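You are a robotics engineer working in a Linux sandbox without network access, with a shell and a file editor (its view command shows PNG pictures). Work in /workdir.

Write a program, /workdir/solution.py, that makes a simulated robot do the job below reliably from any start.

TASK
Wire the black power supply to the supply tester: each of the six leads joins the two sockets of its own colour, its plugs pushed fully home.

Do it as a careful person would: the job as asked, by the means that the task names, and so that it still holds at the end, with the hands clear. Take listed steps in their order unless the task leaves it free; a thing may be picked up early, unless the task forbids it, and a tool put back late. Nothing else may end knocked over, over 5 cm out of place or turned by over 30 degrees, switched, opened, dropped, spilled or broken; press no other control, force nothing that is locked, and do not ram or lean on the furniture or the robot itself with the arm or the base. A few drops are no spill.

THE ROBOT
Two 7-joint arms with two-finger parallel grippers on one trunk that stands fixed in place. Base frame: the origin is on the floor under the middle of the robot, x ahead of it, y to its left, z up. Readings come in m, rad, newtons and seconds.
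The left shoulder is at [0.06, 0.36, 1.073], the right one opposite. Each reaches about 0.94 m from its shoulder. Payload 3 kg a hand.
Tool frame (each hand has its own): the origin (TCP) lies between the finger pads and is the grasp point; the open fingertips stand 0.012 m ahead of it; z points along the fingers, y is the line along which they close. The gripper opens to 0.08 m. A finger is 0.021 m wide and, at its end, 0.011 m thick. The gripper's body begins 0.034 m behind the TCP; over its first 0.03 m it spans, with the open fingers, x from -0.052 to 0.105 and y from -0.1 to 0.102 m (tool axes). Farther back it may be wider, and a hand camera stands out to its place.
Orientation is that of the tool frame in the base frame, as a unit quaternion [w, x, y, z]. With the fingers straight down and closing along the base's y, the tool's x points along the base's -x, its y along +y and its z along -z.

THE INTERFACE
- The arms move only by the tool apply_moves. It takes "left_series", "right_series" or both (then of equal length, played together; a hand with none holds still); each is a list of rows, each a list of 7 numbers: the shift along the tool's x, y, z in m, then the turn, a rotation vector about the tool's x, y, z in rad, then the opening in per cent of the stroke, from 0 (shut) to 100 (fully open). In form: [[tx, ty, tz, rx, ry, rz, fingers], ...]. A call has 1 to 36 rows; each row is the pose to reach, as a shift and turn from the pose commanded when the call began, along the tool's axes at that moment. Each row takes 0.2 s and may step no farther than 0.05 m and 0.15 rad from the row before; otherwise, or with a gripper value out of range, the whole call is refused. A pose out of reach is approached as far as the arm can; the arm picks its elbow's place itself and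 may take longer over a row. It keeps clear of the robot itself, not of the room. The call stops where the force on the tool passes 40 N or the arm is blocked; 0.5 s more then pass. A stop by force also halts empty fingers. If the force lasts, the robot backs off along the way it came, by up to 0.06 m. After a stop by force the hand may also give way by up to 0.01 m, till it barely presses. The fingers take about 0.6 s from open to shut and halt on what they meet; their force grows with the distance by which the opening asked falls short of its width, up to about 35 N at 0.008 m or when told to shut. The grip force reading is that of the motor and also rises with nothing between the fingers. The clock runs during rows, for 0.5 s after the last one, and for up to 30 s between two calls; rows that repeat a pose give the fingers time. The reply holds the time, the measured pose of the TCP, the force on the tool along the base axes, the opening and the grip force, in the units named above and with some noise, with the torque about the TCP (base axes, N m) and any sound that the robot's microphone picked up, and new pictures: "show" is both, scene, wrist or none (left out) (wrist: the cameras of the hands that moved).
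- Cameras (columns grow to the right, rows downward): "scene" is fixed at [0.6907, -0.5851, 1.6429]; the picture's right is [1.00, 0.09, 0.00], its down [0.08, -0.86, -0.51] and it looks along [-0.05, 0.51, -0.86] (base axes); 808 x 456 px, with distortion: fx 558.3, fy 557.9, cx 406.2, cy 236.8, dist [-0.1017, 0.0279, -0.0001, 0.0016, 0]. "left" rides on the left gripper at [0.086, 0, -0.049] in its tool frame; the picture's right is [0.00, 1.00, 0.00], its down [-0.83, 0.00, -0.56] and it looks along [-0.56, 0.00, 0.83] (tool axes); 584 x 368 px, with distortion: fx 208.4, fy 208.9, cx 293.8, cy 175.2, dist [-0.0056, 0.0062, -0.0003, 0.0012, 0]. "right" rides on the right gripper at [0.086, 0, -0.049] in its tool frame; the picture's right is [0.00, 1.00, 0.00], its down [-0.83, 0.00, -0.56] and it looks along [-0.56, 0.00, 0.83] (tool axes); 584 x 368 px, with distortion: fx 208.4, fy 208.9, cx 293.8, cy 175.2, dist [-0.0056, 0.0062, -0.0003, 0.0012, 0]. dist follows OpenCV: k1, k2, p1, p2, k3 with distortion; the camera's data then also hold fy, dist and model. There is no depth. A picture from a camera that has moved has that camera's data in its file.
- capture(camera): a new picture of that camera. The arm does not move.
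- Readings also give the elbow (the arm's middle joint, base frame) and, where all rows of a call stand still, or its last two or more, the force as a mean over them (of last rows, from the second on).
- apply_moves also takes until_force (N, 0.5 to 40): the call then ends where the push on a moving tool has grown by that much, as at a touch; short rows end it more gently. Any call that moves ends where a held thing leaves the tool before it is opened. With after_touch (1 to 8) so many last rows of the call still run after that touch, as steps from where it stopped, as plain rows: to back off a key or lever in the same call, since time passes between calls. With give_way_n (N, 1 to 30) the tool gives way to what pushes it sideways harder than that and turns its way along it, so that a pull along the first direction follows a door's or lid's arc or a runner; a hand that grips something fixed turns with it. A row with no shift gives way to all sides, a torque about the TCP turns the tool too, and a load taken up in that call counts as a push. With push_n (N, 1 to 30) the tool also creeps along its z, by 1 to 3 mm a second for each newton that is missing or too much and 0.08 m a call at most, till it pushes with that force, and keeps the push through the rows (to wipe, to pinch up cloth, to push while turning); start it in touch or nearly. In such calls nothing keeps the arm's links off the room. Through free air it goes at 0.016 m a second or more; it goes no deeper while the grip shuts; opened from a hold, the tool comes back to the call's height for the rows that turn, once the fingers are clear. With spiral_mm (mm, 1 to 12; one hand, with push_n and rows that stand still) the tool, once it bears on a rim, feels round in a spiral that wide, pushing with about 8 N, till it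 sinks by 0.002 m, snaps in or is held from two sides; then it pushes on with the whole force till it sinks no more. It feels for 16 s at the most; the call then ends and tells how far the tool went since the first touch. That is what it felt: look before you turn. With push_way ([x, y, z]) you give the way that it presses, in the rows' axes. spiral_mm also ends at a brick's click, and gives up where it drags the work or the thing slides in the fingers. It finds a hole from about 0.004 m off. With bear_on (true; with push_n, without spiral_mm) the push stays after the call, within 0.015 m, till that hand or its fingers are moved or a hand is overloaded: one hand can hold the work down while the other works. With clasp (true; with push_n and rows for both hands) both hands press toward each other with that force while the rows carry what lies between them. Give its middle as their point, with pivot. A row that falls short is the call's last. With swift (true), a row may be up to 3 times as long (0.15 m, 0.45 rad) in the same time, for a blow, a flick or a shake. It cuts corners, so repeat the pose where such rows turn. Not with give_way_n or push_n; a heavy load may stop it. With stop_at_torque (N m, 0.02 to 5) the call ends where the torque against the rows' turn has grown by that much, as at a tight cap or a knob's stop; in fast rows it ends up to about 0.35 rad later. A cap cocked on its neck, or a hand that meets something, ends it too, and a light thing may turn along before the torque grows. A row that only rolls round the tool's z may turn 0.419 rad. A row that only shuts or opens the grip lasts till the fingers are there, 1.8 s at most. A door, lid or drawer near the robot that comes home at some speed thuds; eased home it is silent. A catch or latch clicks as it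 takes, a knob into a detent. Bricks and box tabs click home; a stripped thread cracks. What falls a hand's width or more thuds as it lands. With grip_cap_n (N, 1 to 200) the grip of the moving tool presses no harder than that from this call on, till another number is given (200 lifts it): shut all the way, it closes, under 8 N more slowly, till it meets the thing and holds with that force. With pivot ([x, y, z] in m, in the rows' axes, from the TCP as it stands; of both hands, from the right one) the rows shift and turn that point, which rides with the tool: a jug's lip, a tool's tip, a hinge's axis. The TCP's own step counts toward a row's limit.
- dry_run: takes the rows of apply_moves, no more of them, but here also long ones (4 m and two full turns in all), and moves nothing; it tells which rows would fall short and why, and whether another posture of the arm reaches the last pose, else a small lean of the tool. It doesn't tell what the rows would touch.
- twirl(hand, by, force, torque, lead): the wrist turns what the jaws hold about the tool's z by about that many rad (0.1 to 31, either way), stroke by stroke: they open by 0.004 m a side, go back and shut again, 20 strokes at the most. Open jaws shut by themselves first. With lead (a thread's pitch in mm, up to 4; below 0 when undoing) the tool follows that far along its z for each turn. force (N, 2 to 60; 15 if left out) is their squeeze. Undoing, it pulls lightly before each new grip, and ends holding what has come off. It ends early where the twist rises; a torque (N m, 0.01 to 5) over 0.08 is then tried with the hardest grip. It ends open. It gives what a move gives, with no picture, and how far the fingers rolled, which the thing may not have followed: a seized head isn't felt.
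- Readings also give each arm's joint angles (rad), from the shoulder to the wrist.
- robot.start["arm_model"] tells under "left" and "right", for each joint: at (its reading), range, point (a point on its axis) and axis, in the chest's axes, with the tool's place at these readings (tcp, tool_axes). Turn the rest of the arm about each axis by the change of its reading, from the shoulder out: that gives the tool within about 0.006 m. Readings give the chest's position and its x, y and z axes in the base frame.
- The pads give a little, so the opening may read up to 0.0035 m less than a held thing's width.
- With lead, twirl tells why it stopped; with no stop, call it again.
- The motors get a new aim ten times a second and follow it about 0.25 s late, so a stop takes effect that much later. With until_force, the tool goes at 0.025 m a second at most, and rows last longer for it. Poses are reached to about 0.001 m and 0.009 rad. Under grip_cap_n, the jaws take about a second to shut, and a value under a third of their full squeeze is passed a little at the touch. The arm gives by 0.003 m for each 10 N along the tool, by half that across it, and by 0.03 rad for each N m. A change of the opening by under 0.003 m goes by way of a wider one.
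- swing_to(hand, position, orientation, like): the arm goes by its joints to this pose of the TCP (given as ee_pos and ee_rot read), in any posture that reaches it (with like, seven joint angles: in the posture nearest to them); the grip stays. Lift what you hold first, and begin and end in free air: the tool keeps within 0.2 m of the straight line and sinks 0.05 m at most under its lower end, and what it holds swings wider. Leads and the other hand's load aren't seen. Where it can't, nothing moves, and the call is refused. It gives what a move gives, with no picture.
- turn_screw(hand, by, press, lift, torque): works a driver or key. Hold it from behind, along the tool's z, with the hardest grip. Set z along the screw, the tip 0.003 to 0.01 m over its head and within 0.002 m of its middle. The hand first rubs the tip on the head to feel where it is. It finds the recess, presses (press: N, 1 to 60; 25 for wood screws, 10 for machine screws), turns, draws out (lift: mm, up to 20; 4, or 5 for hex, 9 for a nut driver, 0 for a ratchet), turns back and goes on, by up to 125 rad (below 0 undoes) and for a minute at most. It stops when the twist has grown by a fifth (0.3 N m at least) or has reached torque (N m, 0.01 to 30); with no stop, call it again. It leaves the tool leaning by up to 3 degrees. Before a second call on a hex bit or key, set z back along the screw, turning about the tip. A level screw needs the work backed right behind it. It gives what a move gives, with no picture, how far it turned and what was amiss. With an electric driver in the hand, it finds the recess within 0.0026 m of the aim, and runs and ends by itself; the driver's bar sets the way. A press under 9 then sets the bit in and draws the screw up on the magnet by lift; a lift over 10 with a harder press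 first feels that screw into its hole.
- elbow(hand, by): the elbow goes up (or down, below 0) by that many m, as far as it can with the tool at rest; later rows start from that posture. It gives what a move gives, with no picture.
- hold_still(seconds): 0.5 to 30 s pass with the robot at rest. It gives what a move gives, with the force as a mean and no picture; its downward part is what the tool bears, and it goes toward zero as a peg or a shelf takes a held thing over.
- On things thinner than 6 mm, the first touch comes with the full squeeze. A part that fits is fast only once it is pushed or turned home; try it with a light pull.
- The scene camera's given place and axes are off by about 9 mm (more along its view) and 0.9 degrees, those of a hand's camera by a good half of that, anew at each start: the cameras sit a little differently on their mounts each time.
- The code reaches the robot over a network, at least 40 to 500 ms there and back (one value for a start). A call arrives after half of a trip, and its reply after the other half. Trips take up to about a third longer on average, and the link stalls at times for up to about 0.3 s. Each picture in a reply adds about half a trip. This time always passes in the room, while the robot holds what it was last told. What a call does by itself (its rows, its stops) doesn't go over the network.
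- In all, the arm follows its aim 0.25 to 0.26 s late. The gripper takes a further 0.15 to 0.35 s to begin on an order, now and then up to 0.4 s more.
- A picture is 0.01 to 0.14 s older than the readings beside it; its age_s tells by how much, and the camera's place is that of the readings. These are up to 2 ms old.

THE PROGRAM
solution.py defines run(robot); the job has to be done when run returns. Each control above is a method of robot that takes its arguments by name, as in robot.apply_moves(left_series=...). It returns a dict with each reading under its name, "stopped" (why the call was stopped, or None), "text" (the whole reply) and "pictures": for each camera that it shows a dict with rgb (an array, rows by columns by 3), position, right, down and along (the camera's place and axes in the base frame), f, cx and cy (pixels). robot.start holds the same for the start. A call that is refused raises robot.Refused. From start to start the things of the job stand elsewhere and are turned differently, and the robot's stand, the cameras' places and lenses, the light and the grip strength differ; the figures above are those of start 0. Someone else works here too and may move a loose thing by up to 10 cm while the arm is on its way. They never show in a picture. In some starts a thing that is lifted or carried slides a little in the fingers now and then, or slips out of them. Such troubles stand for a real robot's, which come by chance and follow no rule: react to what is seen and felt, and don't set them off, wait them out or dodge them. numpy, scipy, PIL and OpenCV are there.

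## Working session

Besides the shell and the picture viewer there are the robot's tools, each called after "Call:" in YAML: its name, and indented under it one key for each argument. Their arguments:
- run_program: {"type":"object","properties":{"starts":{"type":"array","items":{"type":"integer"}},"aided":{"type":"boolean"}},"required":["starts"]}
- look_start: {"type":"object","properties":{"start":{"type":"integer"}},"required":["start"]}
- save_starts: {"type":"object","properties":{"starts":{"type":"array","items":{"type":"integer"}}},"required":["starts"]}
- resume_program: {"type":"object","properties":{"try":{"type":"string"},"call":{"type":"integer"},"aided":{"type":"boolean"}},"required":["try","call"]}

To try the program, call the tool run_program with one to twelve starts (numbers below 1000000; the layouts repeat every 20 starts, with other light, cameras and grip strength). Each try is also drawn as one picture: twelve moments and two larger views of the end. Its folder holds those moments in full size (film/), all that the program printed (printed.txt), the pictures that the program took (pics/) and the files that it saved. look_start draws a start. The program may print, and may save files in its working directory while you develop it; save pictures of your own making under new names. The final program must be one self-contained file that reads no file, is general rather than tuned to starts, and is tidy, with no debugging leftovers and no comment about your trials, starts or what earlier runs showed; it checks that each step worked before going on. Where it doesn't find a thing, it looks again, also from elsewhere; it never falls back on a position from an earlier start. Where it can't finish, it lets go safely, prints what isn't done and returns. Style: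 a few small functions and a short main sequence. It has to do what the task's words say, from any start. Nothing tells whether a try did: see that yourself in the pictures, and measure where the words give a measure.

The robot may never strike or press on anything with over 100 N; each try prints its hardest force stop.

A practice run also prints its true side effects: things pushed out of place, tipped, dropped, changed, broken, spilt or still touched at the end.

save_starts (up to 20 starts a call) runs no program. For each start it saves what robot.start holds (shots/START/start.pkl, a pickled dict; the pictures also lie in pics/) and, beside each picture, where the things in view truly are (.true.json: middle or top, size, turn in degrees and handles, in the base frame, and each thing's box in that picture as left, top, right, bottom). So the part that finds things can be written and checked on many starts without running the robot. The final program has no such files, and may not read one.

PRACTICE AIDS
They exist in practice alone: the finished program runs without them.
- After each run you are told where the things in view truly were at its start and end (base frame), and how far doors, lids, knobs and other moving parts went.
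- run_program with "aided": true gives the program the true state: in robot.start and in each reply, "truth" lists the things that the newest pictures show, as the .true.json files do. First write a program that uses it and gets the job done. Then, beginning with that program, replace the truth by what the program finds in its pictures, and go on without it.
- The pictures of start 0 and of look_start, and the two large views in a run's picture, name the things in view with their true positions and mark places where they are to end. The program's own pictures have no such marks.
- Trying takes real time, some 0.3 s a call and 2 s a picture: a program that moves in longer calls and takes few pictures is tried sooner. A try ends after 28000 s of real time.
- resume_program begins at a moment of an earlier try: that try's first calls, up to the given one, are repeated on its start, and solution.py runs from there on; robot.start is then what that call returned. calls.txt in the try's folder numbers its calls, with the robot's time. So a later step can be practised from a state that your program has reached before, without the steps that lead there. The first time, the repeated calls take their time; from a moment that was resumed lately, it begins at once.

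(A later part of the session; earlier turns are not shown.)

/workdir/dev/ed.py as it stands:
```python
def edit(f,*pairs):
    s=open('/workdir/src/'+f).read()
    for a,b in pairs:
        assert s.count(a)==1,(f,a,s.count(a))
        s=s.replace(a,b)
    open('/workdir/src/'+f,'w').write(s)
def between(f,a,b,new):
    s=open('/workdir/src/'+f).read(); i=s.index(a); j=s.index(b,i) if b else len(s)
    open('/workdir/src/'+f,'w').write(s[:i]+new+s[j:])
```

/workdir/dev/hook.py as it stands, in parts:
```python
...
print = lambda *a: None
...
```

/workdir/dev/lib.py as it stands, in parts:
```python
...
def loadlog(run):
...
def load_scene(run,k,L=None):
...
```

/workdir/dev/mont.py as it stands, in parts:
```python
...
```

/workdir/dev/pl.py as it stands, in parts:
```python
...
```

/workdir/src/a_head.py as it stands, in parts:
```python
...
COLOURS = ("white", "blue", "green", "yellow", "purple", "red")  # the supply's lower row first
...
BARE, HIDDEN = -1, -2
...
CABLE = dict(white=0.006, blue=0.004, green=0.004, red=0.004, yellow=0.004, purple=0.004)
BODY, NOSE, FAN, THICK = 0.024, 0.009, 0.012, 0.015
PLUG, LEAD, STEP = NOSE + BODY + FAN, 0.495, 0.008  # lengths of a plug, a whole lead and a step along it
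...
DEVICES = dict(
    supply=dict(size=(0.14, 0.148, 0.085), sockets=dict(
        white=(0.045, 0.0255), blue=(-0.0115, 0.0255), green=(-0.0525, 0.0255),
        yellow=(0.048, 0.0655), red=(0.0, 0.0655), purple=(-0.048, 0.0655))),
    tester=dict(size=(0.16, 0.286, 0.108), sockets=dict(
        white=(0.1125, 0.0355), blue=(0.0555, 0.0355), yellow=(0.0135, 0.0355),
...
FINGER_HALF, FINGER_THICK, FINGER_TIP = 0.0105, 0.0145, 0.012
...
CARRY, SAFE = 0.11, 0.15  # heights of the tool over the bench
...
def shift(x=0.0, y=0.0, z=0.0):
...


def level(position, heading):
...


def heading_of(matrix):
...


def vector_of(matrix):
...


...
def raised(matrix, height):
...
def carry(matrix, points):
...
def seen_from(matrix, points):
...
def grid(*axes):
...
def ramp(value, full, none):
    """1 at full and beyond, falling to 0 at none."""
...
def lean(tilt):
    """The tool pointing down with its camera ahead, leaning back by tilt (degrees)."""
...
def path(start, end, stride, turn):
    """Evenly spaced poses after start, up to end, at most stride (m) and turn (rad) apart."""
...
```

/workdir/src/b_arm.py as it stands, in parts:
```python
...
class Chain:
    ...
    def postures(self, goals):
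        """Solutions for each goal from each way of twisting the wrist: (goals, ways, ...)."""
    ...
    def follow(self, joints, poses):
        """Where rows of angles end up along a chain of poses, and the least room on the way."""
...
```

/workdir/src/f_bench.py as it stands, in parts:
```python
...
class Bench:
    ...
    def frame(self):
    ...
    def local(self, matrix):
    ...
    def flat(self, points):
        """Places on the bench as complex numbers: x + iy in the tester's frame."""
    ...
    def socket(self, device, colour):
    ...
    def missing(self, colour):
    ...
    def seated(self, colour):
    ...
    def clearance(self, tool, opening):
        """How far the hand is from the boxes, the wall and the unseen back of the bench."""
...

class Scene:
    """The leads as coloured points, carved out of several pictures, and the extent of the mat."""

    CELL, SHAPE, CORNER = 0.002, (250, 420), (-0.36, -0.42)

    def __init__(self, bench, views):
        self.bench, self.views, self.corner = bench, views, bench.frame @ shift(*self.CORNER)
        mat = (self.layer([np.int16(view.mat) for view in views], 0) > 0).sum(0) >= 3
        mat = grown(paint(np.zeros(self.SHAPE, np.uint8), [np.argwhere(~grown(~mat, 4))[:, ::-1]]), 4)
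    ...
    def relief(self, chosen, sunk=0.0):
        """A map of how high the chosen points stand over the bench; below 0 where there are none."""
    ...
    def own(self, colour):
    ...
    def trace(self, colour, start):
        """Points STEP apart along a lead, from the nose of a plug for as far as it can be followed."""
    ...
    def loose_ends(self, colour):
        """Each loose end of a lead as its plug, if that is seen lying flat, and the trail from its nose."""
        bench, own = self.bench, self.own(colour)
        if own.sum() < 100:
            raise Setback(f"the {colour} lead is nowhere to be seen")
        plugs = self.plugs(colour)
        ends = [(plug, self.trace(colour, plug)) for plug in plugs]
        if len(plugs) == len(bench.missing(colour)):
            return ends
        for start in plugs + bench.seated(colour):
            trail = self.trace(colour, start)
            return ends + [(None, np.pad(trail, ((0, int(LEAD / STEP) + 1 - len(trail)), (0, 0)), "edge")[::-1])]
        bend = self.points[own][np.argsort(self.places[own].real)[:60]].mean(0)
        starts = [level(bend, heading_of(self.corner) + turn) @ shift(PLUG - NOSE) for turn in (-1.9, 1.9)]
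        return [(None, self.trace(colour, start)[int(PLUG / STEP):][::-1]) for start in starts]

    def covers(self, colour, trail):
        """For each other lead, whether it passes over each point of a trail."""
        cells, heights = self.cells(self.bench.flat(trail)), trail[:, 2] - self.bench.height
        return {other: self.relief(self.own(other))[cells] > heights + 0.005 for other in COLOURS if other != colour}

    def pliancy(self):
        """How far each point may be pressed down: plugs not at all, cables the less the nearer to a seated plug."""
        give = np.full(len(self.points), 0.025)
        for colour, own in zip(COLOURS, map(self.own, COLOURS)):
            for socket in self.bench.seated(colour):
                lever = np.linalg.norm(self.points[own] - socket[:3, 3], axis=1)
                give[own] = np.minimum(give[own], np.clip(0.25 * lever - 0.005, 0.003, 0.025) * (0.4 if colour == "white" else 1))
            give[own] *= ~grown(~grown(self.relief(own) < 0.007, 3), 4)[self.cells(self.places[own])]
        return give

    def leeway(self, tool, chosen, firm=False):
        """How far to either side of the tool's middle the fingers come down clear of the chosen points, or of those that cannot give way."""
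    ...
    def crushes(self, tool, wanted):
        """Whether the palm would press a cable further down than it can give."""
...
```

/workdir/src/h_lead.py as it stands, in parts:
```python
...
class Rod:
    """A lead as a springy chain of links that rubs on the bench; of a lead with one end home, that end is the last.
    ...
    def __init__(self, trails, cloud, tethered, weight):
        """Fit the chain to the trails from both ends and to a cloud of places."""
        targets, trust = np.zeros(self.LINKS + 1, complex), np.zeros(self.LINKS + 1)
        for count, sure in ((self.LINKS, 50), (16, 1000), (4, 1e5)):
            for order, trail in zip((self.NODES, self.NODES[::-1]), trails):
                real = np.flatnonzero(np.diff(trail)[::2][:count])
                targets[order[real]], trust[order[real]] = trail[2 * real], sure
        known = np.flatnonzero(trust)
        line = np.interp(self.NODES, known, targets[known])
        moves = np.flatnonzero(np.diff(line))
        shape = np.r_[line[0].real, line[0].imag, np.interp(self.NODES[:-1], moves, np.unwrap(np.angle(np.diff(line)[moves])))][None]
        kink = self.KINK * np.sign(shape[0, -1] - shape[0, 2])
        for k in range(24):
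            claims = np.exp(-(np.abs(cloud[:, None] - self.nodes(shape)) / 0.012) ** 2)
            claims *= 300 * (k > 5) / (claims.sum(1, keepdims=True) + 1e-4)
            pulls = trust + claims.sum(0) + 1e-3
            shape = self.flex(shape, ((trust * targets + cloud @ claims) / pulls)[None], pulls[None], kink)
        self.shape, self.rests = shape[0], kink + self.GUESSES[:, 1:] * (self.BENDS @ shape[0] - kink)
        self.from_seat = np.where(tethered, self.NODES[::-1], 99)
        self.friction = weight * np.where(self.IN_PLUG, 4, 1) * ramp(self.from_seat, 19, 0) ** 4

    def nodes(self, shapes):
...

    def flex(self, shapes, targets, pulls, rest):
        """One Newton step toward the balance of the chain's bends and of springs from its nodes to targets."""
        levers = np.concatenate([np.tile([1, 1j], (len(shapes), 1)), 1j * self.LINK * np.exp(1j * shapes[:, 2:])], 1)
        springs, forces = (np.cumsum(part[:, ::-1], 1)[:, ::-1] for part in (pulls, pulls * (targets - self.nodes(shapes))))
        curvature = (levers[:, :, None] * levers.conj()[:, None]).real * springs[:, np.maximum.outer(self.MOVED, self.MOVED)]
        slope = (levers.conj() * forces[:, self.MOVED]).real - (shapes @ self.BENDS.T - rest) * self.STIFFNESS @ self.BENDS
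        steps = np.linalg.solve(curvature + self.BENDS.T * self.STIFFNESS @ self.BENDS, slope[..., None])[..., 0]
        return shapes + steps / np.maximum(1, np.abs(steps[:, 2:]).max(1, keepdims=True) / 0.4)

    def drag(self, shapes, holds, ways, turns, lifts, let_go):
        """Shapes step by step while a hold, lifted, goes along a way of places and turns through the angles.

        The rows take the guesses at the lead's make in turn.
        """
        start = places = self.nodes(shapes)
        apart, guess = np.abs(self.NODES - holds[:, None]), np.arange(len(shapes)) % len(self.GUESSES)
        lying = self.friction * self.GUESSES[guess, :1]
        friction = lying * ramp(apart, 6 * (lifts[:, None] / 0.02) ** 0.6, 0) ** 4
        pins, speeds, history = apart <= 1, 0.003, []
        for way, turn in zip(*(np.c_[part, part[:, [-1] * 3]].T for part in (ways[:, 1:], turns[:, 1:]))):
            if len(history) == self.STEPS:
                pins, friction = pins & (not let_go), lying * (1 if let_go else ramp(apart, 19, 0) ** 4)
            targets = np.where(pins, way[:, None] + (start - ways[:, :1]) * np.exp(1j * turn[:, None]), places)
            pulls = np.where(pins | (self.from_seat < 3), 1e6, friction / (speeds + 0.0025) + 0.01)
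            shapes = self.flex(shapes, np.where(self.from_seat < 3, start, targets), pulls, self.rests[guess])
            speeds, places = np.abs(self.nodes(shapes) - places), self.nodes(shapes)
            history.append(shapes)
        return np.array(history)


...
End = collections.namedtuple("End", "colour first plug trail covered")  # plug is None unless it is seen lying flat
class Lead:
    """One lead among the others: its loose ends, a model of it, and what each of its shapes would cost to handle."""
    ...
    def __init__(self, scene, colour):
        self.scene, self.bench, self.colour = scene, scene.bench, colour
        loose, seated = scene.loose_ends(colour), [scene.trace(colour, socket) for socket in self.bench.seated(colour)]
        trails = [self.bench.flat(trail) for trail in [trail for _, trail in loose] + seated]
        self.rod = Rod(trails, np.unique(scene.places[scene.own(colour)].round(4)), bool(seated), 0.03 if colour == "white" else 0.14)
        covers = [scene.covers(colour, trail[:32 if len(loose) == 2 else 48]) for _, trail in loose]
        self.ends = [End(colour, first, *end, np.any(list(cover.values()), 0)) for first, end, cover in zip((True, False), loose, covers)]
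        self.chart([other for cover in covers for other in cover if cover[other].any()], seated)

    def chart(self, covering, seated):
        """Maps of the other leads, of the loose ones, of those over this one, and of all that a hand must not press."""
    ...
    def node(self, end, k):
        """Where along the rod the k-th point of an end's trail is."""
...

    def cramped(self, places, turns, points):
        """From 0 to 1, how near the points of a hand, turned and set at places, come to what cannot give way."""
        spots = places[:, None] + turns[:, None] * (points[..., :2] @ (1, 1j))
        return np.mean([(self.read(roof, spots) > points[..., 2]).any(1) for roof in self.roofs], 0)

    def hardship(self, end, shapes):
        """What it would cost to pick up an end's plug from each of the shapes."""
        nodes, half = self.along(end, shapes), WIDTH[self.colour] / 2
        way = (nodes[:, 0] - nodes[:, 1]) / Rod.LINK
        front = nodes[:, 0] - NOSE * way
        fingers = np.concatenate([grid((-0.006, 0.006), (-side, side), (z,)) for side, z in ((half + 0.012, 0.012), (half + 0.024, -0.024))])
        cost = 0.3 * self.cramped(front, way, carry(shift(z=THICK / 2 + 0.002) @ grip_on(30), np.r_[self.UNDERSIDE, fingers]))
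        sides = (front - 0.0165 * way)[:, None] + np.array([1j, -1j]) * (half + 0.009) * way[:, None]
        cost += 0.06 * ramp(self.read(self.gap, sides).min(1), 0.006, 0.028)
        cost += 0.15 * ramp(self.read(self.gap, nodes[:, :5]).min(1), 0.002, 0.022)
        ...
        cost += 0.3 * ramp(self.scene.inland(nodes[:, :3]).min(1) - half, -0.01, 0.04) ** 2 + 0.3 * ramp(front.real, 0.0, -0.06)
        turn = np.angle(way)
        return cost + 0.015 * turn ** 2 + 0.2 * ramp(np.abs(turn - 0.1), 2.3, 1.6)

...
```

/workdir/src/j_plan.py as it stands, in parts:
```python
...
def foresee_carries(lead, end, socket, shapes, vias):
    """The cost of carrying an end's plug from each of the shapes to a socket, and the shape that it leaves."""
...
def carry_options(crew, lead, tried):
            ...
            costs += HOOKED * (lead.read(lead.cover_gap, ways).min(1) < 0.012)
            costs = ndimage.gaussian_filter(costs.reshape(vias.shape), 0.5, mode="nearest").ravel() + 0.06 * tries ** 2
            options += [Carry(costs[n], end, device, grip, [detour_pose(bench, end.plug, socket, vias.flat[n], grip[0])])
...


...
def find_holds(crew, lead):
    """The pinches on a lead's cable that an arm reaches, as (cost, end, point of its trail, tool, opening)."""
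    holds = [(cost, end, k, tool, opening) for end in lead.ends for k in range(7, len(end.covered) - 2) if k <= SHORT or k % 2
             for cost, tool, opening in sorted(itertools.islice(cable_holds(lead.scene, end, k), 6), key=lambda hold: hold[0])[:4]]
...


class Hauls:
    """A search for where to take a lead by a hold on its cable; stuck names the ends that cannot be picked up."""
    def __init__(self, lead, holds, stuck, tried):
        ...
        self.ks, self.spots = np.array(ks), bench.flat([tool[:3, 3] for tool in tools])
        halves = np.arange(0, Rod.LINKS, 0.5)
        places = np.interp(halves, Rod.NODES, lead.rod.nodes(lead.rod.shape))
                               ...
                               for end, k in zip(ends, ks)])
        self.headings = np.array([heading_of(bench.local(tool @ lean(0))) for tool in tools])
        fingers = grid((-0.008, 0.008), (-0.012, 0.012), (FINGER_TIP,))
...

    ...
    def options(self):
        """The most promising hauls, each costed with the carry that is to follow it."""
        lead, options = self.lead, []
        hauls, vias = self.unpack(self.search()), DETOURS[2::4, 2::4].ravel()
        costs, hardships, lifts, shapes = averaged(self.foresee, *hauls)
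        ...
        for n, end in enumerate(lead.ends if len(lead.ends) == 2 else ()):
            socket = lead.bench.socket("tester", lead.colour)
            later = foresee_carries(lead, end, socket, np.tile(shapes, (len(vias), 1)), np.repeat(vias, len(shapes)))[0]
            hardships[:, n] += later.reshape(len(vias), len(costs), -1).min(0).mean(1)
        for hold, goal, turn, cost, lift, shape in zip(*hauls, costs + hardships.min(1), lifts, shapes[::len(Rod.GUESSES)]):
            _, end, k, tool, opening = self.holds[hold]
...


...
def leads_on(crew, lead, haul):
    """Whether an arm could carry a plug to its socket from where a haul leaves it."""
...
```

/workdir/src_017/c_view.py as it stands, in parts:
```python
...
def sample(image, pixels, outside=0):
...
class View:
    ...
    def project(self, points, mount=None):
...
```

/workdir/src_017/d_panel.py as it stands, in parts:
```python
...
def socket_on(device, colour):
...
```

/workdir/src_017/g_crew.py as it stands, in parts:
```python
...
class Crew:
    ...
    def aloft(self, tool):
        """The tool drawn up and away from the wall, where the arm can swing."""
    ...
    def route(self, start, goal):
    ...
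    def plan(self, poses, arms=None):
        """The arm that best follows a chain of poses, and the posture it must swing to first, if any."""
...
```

View /workdir/v/a.png

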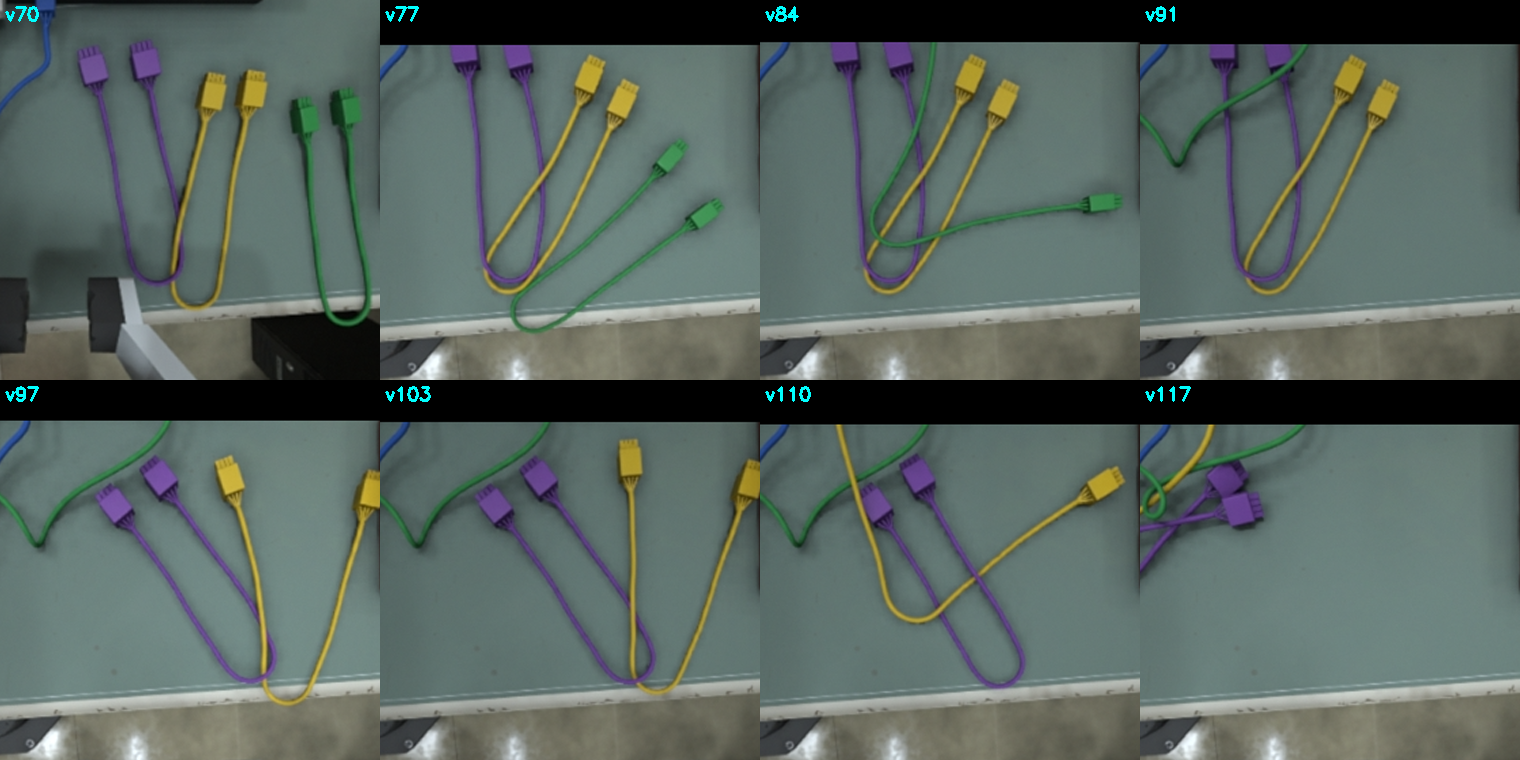

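```bash
cd /workdir/dev; cat > t40.py <<'E'
from lib import *
import lib
lib.note=lambda *a:None
def covers2(scene,colour,trail):
    fine=trail[:-1,None]+np.arange(0,1,.25)[:,None]*np.diff(trail,axis=0)[:,None]
    across=np.cross(np.diff(trail,axis=0),(0,0,0.18))
    pts=fine[:,:,None]+np.array([-1,0,1])[:,None]*across[:,None,None]
    labels=np.array([sample(v.labels,v.project(pts),HIDDEN) for v in scene.views])
    gone=~(labels==COLOURS.index(colour)).any(-1)
    return {o:((gone&(labels[...,1]==COLOURS.index(o))).sum(0)).max(1) for o in COLOURS if o!=colour}
for run,ks in (('019_start5',[(8,'yellow'),(8,'purple'),(11,'yellow'),(11,'purple'),(13,'yellow'),(13,'purple'),(14,'yellow'),(14,'purple'),(9,'green'),(10,'green')]),('019_start6',[(2,'blue'),(2,'red'),(13,'blue')])):
    L=loadlog(run)
    for k,c in ks:
        crew,scene=load_scene(run,k,L)
        for plug,trail in scene.loose_ends(c):
            trail=trail[:32 if len(crew.bench.missing(c))==2 else 48]
            a=scene.covers(c,trail); b=covers2(scene,c,trail)
            print(k,c,'%.2f'%crew.bench.flat(trail[0]).imag,len(trail),[(o,np.flatnonzero(a[o]).tolist(),''.join(str(x) if x else '.' for x in b[o])) for o in a if a[o].any() or b[o].max()>1])
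E
python3 t40.py
```

```text
8 yellow -0.10 32 [('purple', [25], '........................23.....')]
8 yellow -0.14 32 []
8 purple -0.03 21 []
8 purple 0.02 32 []
11 yellow -0.11 29 [('purple', [28], '............................')]
11 yellow -0.14 32 []
11 purple 0.02 32 [('green', [10], '........222....................')]
11 purple -0.03 32 [('green', [6], '...1212........................'), ('yellow', [16], '...............352.............')]
13 yellow -0.14 32 [('purple', [28], '............................4..')]
13 yellow -0.26 32 []
13 purple -0.00 32 [('white', [29], '...............................')]
13 purple -0.05 32 [('white', [31], '...................1...........'), ('yellow', [20], '...................243.........')]
14 yellow -0.25 48 [('purple', [], '....................2..........................')]
14 purple -0.05 32 []
14 purple -0.00 32 [('yellow', [17], '................45.............')]
9 green -0.23 32 []
9 green -0.19 32 []
10 green -0.25 48 []
2 blue 0.06 32 []
2 blue 0.09 32 [('white', [7, 8, 9, 23], '...12222221...........14.......'), ('red', [27], '...........................222.')]
2 red 0.17 32 [('blue', [19, 20], '...................43..........')]
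2 red 0.22 32 []
13 blue 0.05 13 [('green', [4, 5, 6], '...11.31....')]
```

```bash
cd /workdir/dev; python3 - <<'E'
from ed import *
between('f_bench.py','    def covers(','    def pliancy','''    def covers(self, colour, trail):
        """For each other lead, whether it passes over each point of a trail: higher up, or hiding it in the pictures."""
        cells, heights = self.cells(self.bench.flat(trail)), trail[:, 2] - self.bench.height
        ways = np.gradient(trail, axis=0)[:, None, None]
        spots = trail[:, None, None] + np.linspace(-0.4, 0.4, 4)[:, None, None] * ways + np.cross(ways, grid((0,), (0,), (-0.18, 0, 0.18)))
        labels = np.array([sample(view.labels, view.project(spots), HIDDEN) for view in self.views])
        instead = np.where((labels == COLOURS.index(colour)).any(-1), BARE, labels[..., 1])
        return {other: (self.relief(self.own(other))[cells] > heights + 0.005) | ((instead == k).sum(0).max(1) >= 2)
                for k, other in enumerate(COLOURS) if other != colour}

''')
edit('h_lead.py',
("        kink = self.KINK * np.sign(shape[0, -1] - shape[0, 2])\n","        self.sense = np.sign(shape[0, -1] - shape[0, 2])\n        kink = self.KINK * self.sense\n"),
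("""            claims = np.exp(-(np.abs(cloud[:, None] - self.nodes(shape)) / 0.012) ** 2)
""","""            places = self.nodes(shape)
            claims = np.exp(-(np.abs(cloud[:, None] - places) / 0.012) ** 2)
"""),
("((trust * targets + cloud @ claims) / pulls)[None], pulls[None], kink)","(trust * targets + cloud @ claims) / pulls - places, pulls[None], kink)"),
("def flex(self, shapes, targets, pulls, rest):","def flex(self, shapes, stretches, pulls, rest):"),
("and of springs from its nodes to targets.","and of springs that pull at its nodes."),
("(pulls, pulls * (targets - self.nodes(shapes)))","(pulls, pulls * stretches)"),
("start, targets), pulls, self.rests[guess])\n            speeds, places = np.abs(self.nodes(shapes) - places), self.nodes(shapes)\n",
 "start, targets) - places, pulls, self.rests[guess])\n            before, places = places, self.nodes(shapes)\n            speeds = np.abs(places - before)\n"),
("""        turn = np.angle(way)
""","""        cost += 0.25 * ramp(np.abs(self.rod.sense * (shapes[:, -1] - shapes[:, 2]) - 2.4), 2.8, 1.6)  # twisted plugs roll over
        turn = np.angle(way)
"""),
("""    def cramped(self""",'''    def curl(self, end, device):
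        """The cost of the curl that is left if the lead's left leg goes to the right: low down, it traps other leads."""
        crossed = len(self.ends) == 2 and (device == "supply") != (end.first == (self.rod.sense > 0))
        return crossed * (0.13 if self.colour in COLOURS[:3] else 0.03)

    def cramped(self'''))
edit('j_plan.py',
(".ravel() + 0.06 * tries ** 2",".ravel() + lead.curl(end, device) + 0.1 * tries ** 2"),
("""            socket = lead.bench.socket("tester", lead.colour)
            later = foresee_carries(lead, end, socket, np.tile(shapes, (len(vias), 1)), np.repeat(vias, len(shapes)))[0]
            hardships[:, n] += later.reshape(len(vias), len(costs), -1).min(0).mean(1)
""","""            rows = np.tile(shapes, (len(vias), 1)), np.repeat(vias, len(shapes))
            later = [lead.curl(end, device) + foresee_carries(lead, end, lead.bench.socket(device, lead.colour), *rows)[0] for device in DEVICES]
            hardships[:, n] += np.reshape(later, (-1, len(costs), len(Rod.GUESSES))).min(0).mean(1)
"""),
("DETOURS[2::4, 2::4].ravel()","np.array([-0.1 - 0.08j, -0.24 - 0.05j, -0.12 + 0.15j, -0.24 + 0.2j])"))
E
cat > t41.py <<'E'
from lib import *
import lib
lib.note=lambda *a:None
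for a in sys.argv[1:]:
    run,k,c=a.split(':')
    crew,scene=load_scene(run,int(k)); lead=Lead(scene,c); holds=find_holds(crew,lead)
    print(a,'holds',sorted({(h[1].first,h[2]) for h in holds}),[len(e.trail) for e in lead.ends])
    if not holds: continue
    ops=sorted(Hauls(lead,holds,{True,False},[]).options(),key=lambda o:o.cost); own=scene.own(c); out=[]
    for o in ops[:45:2]:
        sweep=path(*o.route[1:3],0.02,0.3)+[shift(z=0.008)@o.route[-1]]
        f=[('c' if crew.bench.clearance(t,.016)<.004 else 'l' if scene.leeway(t,~own,firm=True).min()<FINGER_THICK else 'x' if scene.crushes(t,own) else '.') for t in sweep]
        out.append('%.2f k%d %s%s'%(o.cost,o.k,''.join(f),'' if leads_on(crew,lead,o) else ' NOARM'))
    print(' | '.join(out))
E
python3 t41.py 019_start5:23:red 019_start5:17:purple 019_start8:12:purple 019_start8:2:blue 019_start6:10:green
```

```text
019_start5:23:red holds [(False, 15), (False, 17), (False, 19), (False, 21), (False, 23), (False, 25), (False, 27), (False, 29), (True, 7), (True, 8), (True, 9), (True, 10), (True, 11), (True, 12), (True, 13), (True, 19), (True, 21), (True, 23), (True, 25), (True, 27), (True, 29)] [49, 62]
0.49 k21 ................... | 0.55 k23 .................... | 0.59 k23 ................... | 0.60 k23 ................... | 0.61 k21 .................. | 0.63 k19 .................. | 0.63 k25 .................... | 0.64 k25 ..................... | 0.64 k25 .................... | 0.65 k25 .................... | 0.66 k25 ..................... | 0.66 k25 .................... | 0.67 k21 .................. | 0.68 k19 ................... | 0.70 k19 .................. | 0.74 k25 .................... | 0.80 k25 .................... | 0.81 k23 ................ | 0.84 k23 ................ | 0.84 k23 ................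 | 0.85 k23 ................ | 0.91 k23 ................. | 0.95 k25 ...................
019_start5:17:purple holds [] [16]
019_start8:12:purple holds [(False, 7), (False, 8), (False, 9), (False, 10), (False, 11), (False, 12), (False, 13), (False, 15), (False, 17), (True, 8), (True, 9), (True, 10), (True, 11), (True, 12), (True, 13), (True, 15), (True, 17), (True, 19), (True, 21), (True, 23), (True, 29)] [33, 57]
0.79 k19 ............... | 0.81 k19 ................ | 0.95 k19 ............... | 0.96 k19 ............... | 1.05 k19 ............ccc | 1.08 k19 ..............ccc | 1.14 k11 ............. | 1.29 k10 .......... | 1.35 k10 .......... | 1.36 k11 ............. | 1.37 k10 .............. | 1.37 k11 ............. | 1.37 k11 .............. | 1.38 k10 .............. | 1.38 k10 .............. | 1.39 k10 .............. | 1.39 k10 ............. | 1.40 k11 ............... | 1.40 k9 ............... | 1.40 k10 ............... | 1.42 k11 ............ | 1.43 k10 .............. | 1.44 k10 ...............
019_start8:2:blue holds [(False, 21), (False, 23), (True, 7), (True, 8), (True, 9), (True, 10), (True, 11), (True, 12), (True, 13), (True, 15), (True, 17), (True, 19), (True, 21), (True, 29)] [32, 27]
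1.06 k8 ..... | 1.07 k9 ..... | 1.07 k7 .... | 1.08 k8 ..... | 1.09 k9 ..... | 1.10 k7 ..... | 1.11 k9 ..... | 1.11 k11 ..... | 1.12 k9 ..... | 1.12 k9 ...... | 1.13 k9 ..... | 1.13 k9 ...... | 1.14 k9 ..... | 1.14 k10 ..... | 1.15 k9 ..... | 1.16 k12 ..... | 1.17 k8 ...... | 1.18 k8 ..... | 1.18 k8 ..... | 1.20 k8 ...... | 1.21 k8 ...... | 1.22 k9 ...... | 1.25 k7 ......
019_start6:10:green holds [(True, 7), (True, 8), (True, 9), (True, 10), (True, 11), (True, 12), (True, 13), (True, 15), (True, 17), (True, 19)] [23, 2]
2.54 k7 ..................... | 2.54 k8 ..................... | 2.57 k7 ...................... | 2.61 k7 ...................... | 2.62 k8 .................... | 2.67 k7 ...................... | 2.69 k7 ........................ | 2.69 k7 ........................ | 2.69 k8 ....................... | 2.70 k9 ....................... | 2.70 k8 ....................... | 2.70 k9 ....................... | 2.70 k8 ........................ | 2.70 k7 ....................... | 2.71 k8 ....................... | 2.71 k12 ...................... | 2.72 k7 ........................ | 2.72 k12 ..................... | 2.73 k12 ...................... | 2.73 k8 ........................ | 2.73 k12 ...................... | 2.74 k7 ....................... | 2.75 k8 .......................
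```

```bash
cd /workdir/dev; python3 pl.py 019_start8:12:purple 019_start8:2:blue 019_start0:2:blue 019_start0:4:green 019_start6:2:blue 019_start5:2:blue
```

```text
019_start8:12:purple purple carries [] ['....##..........................', '...................##......##...'] Haul 0.794 19 t 5.3 10.5
019_start8:2:blue blue carries [] ['........................##.....#', '#.#####..........##........'] Haul 1.055 8 t 1.6 10.2
019_start0:2:blue blue carries [('t1', 0.576), ('s1', 1.104)] ['', '########.##########.............'] Carry 0.576  t 1.5 11.5
019_start0:4:green green carries [] ['', ''] Haul 0.681 10 t 1.9 11.2
019_start6:2:blue blue carries [('t1', 0.613), ('s1', 1.066)] ['', '.....#####.............##..###..'] Carry 0.613  t 2.2 12.9
019_start5:2:blue blue carries [('t1', 0.598), ('s1', 0.809)] ['', ''] Haul 0.382 13 t 1.6 12.5
```

View /workdir/v/a.png

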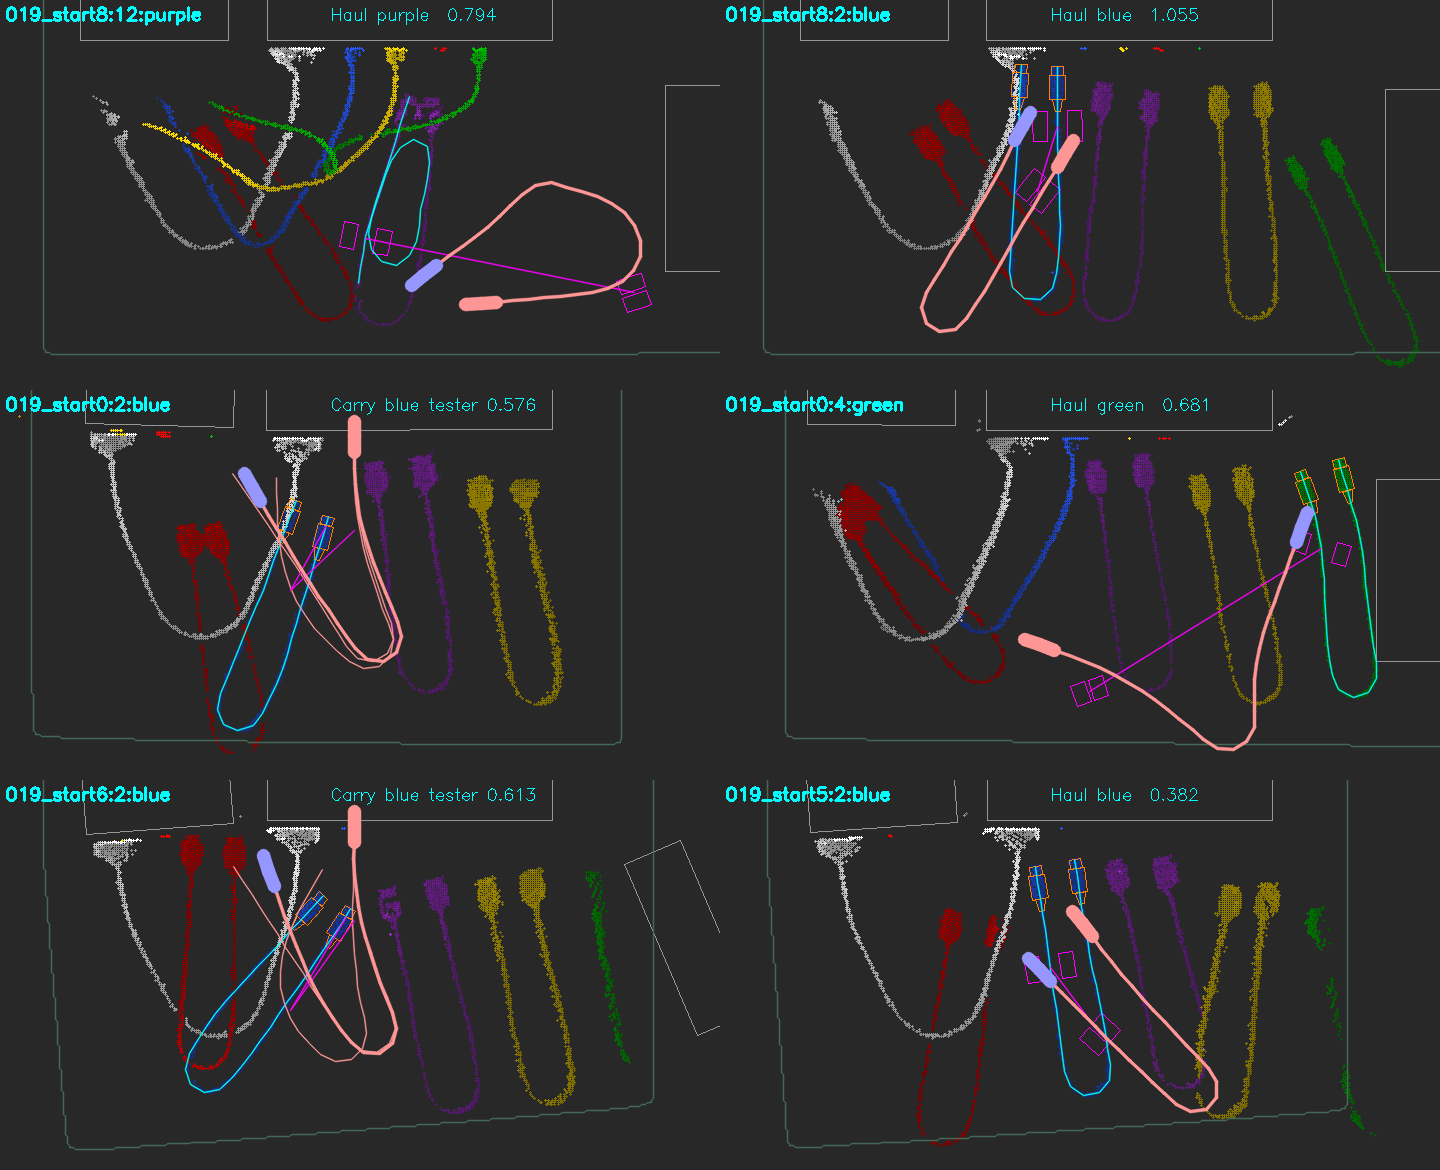

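```bash
cd /workdir/dev; python3 - <<'E'
from ed import *
between('f_bench.py','        for start in plugs + bench.seated(colour):','    def covers(','''        for start in plugs + bench.seated(colour):
            return ends + [(None, backwards(self.trace(colour, start), int(LEAD / STEP) + 1))]
        bend = self.points[own][np.argsort(self.places[own].real)[:60]].mean(0)
        starts = [level(bend, heading_of(self.corner) + turn) @ shift(PLUG - NOSE) for turn in (-1.9, 1.9)]
        return [(None, backwards(self.trace(colour, start)[int(PLUG / STEP):], int(LEAD / STEP / 2) + 1)) for start in starts]

    def drape(self, colour, places):
        """The points of a lead that are nearest to a row of places; on the bench where none is seen."""
        own = self.own(colour)
        for _ in range(2):
            near = np.abs(places[:, None] - self.places[own]) < 0.0055
            way = np.exp(1j * np.angle(np.gradient(places)))
            places = places + 1j * way * ((near * (self.places[own] - places[:, None])).sum(1) / way).imag / np.maximum(1, near.sum(1))
        heights = [np.median(self.heights[own][row]) if row.any() else CABLE[colour] / 2 for row in near]
        return carry(self.bench.frame, np.c_[places.real, places.imag, heights])

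''')
edit('f_bench.py',('class Scene:','''def backwards(trail, count):
    """A trail from its far end, cut to a number of points or filled up to it with its last one."""
    return trail[np.minimum(np.arange(count), len(trail) - 1)[::-1]]


class Scene:'''))
between('h_lead.py','        covers = [scene.covers(','        self.chart(','''        line = scene.drape(colour, np.interp(np.arange(0, Rod.LINKS + 0.1, 0.5), Rod.NODES, self.rod.nodes(self.rod.shape)))
        trails = [line[:50]] if seated else [line[:34], line[:-35:-1]]
        covers = [scene.covers(colour, trail) for trail in trails]
        self.ends = [End(colour, first, plug, trail, np.any(list(cover.values()), 0))
                     for first, (plug, _), trail, cover in zip((True, False), loose, trails, covers)]
''')
between('j_plan.py','        halves = np.arange(0, Rod.LINKS','        self.headings','''        self.nodes = np.array([lead.node(end, k) for end, k in zip(ends, ks)])
''')
edit('j_plan.py',("range(7, len(end.covered) - 2)","range(7, len(end.trail) - 2)"))
E
cat > t42.py <<'E'
from lib import *
import lib
lib.note=lambda *a:None
crew,scene=load_scene('019_start5',23); lead=Lead(scene,'red'); holds=find_holds(crew,lead); b=crew.bench
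ops=sorted(Hauls(lead,holds,{True,False},[]).options(),key=lambda o:o.cost)
for o in ops[:16:2]:
    R=[raised(o.route[0],b.height+CARRY)]+o.route
    print('%.2f'%o.cost,[vector_of(b.local(t@lean(0)))[[0,1,5]].round(2).tolist() for t in (R[1],R[-1])],bool(crew.plan(R)),[a.chain.postures(np.array([crew.aloft(R[0]),R[1],R[-1]]))[1].max(1).round(2).tolist() for a in crew.arms])
print(b.frame[:3,3],heading_of(b.frame))
E
python3 t42.py; python3 pl.py 019_start8:12:purple 019_start5:17:purple 019_start8:17:red 019_start0:14:red
```

```text
0.49 [[-0.25, 0.17, -0.12], [-0.21, -0.18, 0.98]] False [[1.26, 0.93, -1.0], [0.18, 0.54, 1.01]]
0.52 [[-0.25, 0.17, -0.12], [-0.23, -0.17, 0.69]] False [[1.26, 0.93, -1.0], [0.18, 0.54, 1.02]]
0.53 [[-0.28, 0.17, -0.24], [-0.25, -0.2, 0.47]] False [[1.23, 0.94, -1.0], [0.22, 0.34, 0.75]]
0.54 [[-0.25, 0.17, -0.12], [-0.22, -0.15, 0.75]] False [[1.24, 0.94, -1.0], [0.32, 0.42, 0.92]]
0.55 [[-0.28, 0.17, -0.24], [-0.24, -0.2, 0.47]] False [[1.25, 0.94, -1.0], [0.09, 0.52, 0.93]]
0.56 [[-0.25, 0.17, -0.12], [-0.22, -0.16, 0.64]] False [[1.26, 0.93, -1.0], [0.18, 0.54, 1.03]]
0.57 [[-0.28, 0.17, -0.23], [-0.24, -0.18, 0.37]] False [[1.24, 0.87, -1.0], [0.26, 0.06, 1.04]]
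0.58 [[-0.26, 0.17, -0.16], [-0.25, -0.18, 0.41]] False [[1.25, 0.91, -1.0], [0.06, 0.32, 1.02]]
[ 0.704 -0.142  0.741] 0.7346766353611013
019_start8:12:purple purple carries [] ['..##..............................', '.###..............................'] Haul 0.275 21 t 6.0 13.7
019_start5:17:purple purple carries [] ['......#.#.#....##.................................'] Haul 0.201 19 t 3.9 8.4
019_start8:17:red red carries [] ['#.................................', '#...###.##........................'] Haul 0.309 17 t 2.3 12.6
019_start0:14:red red carries [('s1', 0.555), ('t1', 1.017)] ['', '....##............................'] Haul 0.281 11 t 4.1 15.3
```

View /workdir/v/a.png

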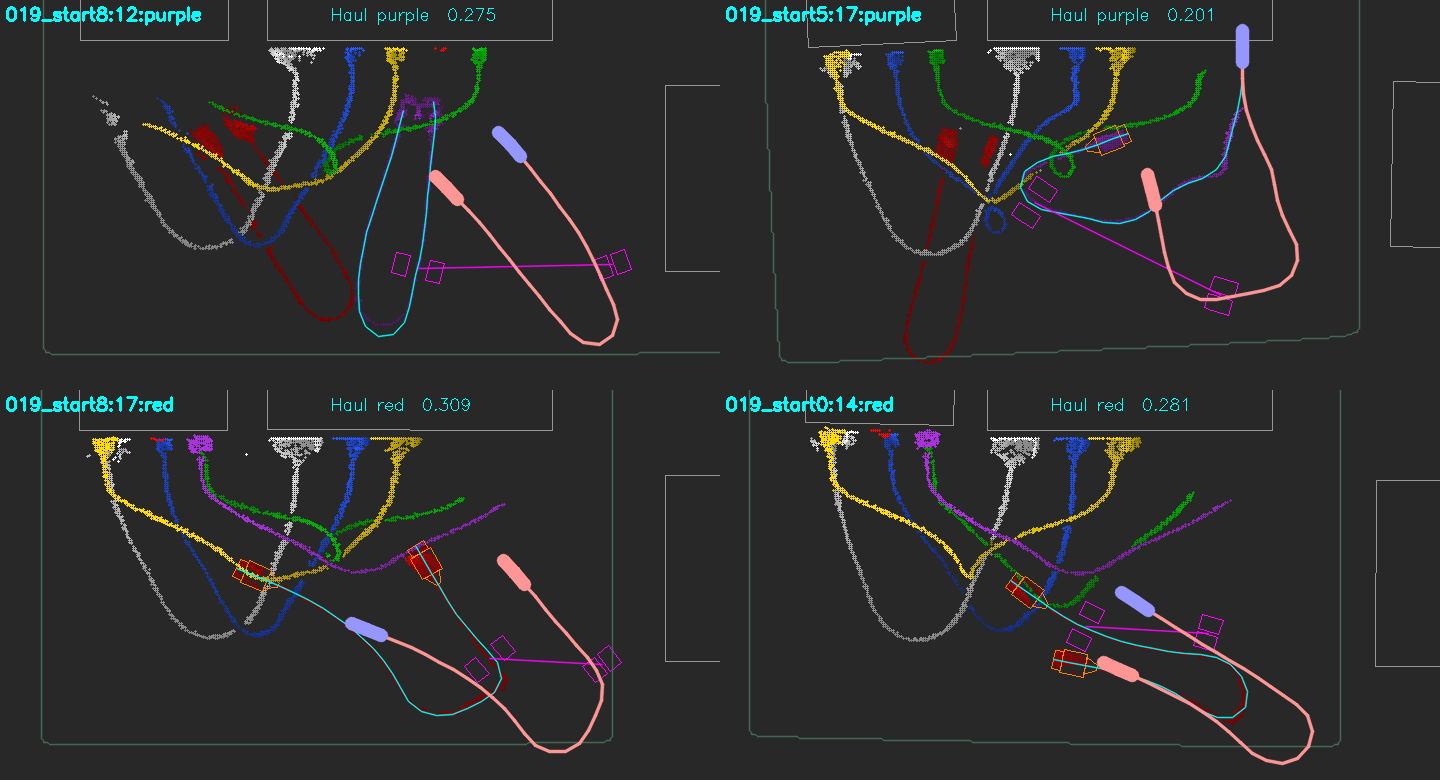

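```bash
cd /workdir/dev; cat > t42.py <<'E'
from lib import *
import lib
lib.note=lambda *a:None
crew,scene=load_scene('019_start5',23); lead=Lead(scene,'red'); holds=find_holds(crew,lead); b=crew.bench
o=sorted(Hauls(lead,holds,{True,False},[]).options(),key=lambda o:o.cost)[0]
R=[raised(o.route[0],b.height+CARRY)]+o.route; a=crew.arms[1]; print(a.chain.limits.T)
print(np.degrees(np.arccos(-R[1][2,2])))
for t in (crew.aloft(R[0]),R[1],R[-1]):
    J,room=a.chain.postures(t[None]); print(np.c_[J[0],room[0]].round(2))
J=a.chain.postures(crew.aloft(R[0])[None])[0][0]
for p,q in zip([crew.aloft(R[0])]+R,R):
    J,l=a.chain.follow(J,[p,q]); print('step',l.round(2),J[np.argmax(l)].round(2))
E
python3 t42.py
```

```text
[[-2.862 -1.728 -2.862  0.105 -2.862 -0.576 -3.648]
 [ 2.862  1.728  2.862  3.037  2.862  3.124  2.077]]
11.999999999999895
[[ 0.68 -0.39 -0.26  2.86 -0.13  0.46 -3.22  0.18]
 [-0.76 -1.14  1.27  2.74  1.32  1.18  2.08 -1.  ]
 [ 0.59 -0.38 -0.16  2.86 -0.05  0.46 -3.27  0.18]
 [-0.77 -1.18  1.28  2.73  1.33  1.21  2.08 -1.  ]]
[[ 0.09  0.47  0.13  2.47 -2.03 -0.03 -1.53  0.54]
 [ 0.47  0.47  0.16  2.4   2.26 -0.09  0.86  0.48]
 [ 0.72  0.48 -0.45  2.69 -0.94 -0.33 -2.48  0.25]
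 [ 0.63  0.45  0.05  2.47  2.03 -0.03  1.15  0.54]]
[[-1.24  1.58  1.32  1.8  -1.43  1.25 -3.65 -1.  ]
 [ 0.18  0.75 -0.32  1.87  0.67  0.71  0.81  0.98]
 [-1.24  1.58  1.32  1.8  -1.43  1.25 -3.65 -1.  ]
 [-0.01  0.72 -0.12  1.89  0.47  0.65  0.92  1.01]]
step [ 0.04 -0.27  0.05 -0.26] [ 0.73  0.02 -0.19  2.87  0.38  0.05 -3.6 ]
step [-1.   -0.63  0.04 -0.63] [ 0.23  0.43  0.28  2.78  0.32 -0.27 -3.6 ]
step [ 0.23 -0.6   0.23 -0.59] [ 0.32  0.36  0.13  2.81  0.04 -0.23 -3.37]
step [-1.   -0.54 -1.   -0.54] [-2.25 -1.41  1.86  1.81  1.58  1.43  0.52]
step [-1.   -0.48 -1.   -0.47] [-2.26 -1.43  1.87  1.8   1.6   1.43  0.51]
```

```bash
cd /workdir/dev; cat > t30.py <<'E'
# true seat errors (mm along, across, up; yaw; pitch) of the seated plugs: last scene, or every change with -a
from lib import *
def meta(run): return [dict(e,pic=None) for f in sorted(glob.glob(f'/workdir/runs/{run}/log*.pkl')) for e in pickle.load(open(f,'rb'))]
def errors(L,S):
    out={}
    for d,c in sorted(S['filled']):
        so=S['panels'][d]@socket_on(d,c); P=[t for i in S['views'][::-1] for t in L[i]['truth'] or [] if t['name']==c+' plug']
        if not P: continue
        t=min(P,key=lambda t:np.linalg.norm(t['centre']-so[:3,3])); e=seen_from(so,t['centre'])*1000
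        if np.abs(e).max()<30: out[d[0]+c[0]]=np.array([e[0]+12.5,e[1],e[2],(t['yaw']+90-np.degrees(heading_of(so))+90)%180-90,t['tilt']-90])
    return out
if __name__=='__main__':
  for run in [a for a in sys.argv[1:] if a[0]!='-']:
    L=meta(run); SS=pickle.load(open(f'/workdir/runs/{run}/scenes.pkl','rb')); last={}
    if '-a' in sys.argv:
        for k,S in enumerate(SS):
            E=errors(L,S)
            for n,e in E.items():
                if n in last and (abs(e[3]-last[n][3])>2.5 or abs(e[4]-last[n][4])>2.5):
                    m=SS[k-1].get('move') or {}; print(' ',run[4:],k-1,m.get('kind'),m.get('end',[''])[0],m.get('device',''),n,last[n].round(1),'->',e.round(1))
            last.update(E)
    else: print(run[9:],' '.join('%s %.1f y%.0f t%.0f|'%(n,e[0],e[3],e[4]) for n,e in errors(L,SS[-1]).items()))
E
python3 t30.py 019_start{0,5,6,8}; python3 t30.py -a 019_start{0,5,6,8}
```

```text
0 sb -2.1 y1 t0| sp -1.5 y-0 t0| sr -1.4 y1 t-2| sw -2.1 y2 t0| sy -1.4 y1 t0| tb -1.8 y-1 t0| tp -1.5 y-1 t0| tr -2.3 y-1 t0| tw -5.1 y-8 t4| ty -2.4 y-5 t-1|
5 sb 0.5 y1 t0| sw 0.4 y1 t1| sy -1.8 y15 t0| tb 1.5 y1 t0| tp 1.0 y-0 t0| tw 0.6 y-0 t2| ty 0.8 y-1 t1|
6 sb -1.9 y-2 t-6| sp 0.2 y-0 t0| sr -0.5 y3 t0| sw -2.6 y6 t1| sy 0.3 y1 t0| tb -0.1 y-1 t1| tp -0.6 y-1 t0| tr -0.7 y-1 t-2| tw -0.0 y-1 t2| ty 0.3 y-1 t0|
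8 sb -0.0 y1 t0| sp 0.1 y1 t0| sr -0.1 y0 t0| sw -1.0 y3 t0| sy 0.4 y1 t0| tb 0.8 y-2 t0| tp 0.8 y-1 t0| tr 0.5 y0 t0| tw 0.6 y0 t2| ty 1.0 y-1 t0|
  start0 3 Carry blue supply tw [-0.2  0.3 -0.1 -0.6 -1. ] -> [-4.9  3.1 -0.1 -6.5 -1. ]
  start0 15 Carry red tester ty [-1.2  1.7 -0.1 -0.9  0. ] -> [-2.1  2.6 -0.1 -3.9 -1. ]
  start5 18 Haul purple  sy [-0.1 -0.3 -1.6  1.3  2. ] -> [-1.6 -3.6 -0.6  9.3  0. ]
  start5 20 Haul purple  sy [-1.1 -3.3 -0.6  9.2  0. ] -> [-2.  -3.8 -0.6 12.2  0. ]
  start5 22 Haul purple  sy [-2.  -3.9 -0.6 12.3  0. ] -> [-1.8 -4.  -0.6 16.2  0. ]
  start6 13 Haul blue  sw [ 0.4 -0.5 -0.6 -0.   1. ] -> [-1.9 -1.2 -0.6  6.   0. ]
  start6 23 Carry red tester sr [-0.6 -0.8 -0.6 -0.  -1. ] -> [-0.5 -1.  -0.6  3.   0. ]
```

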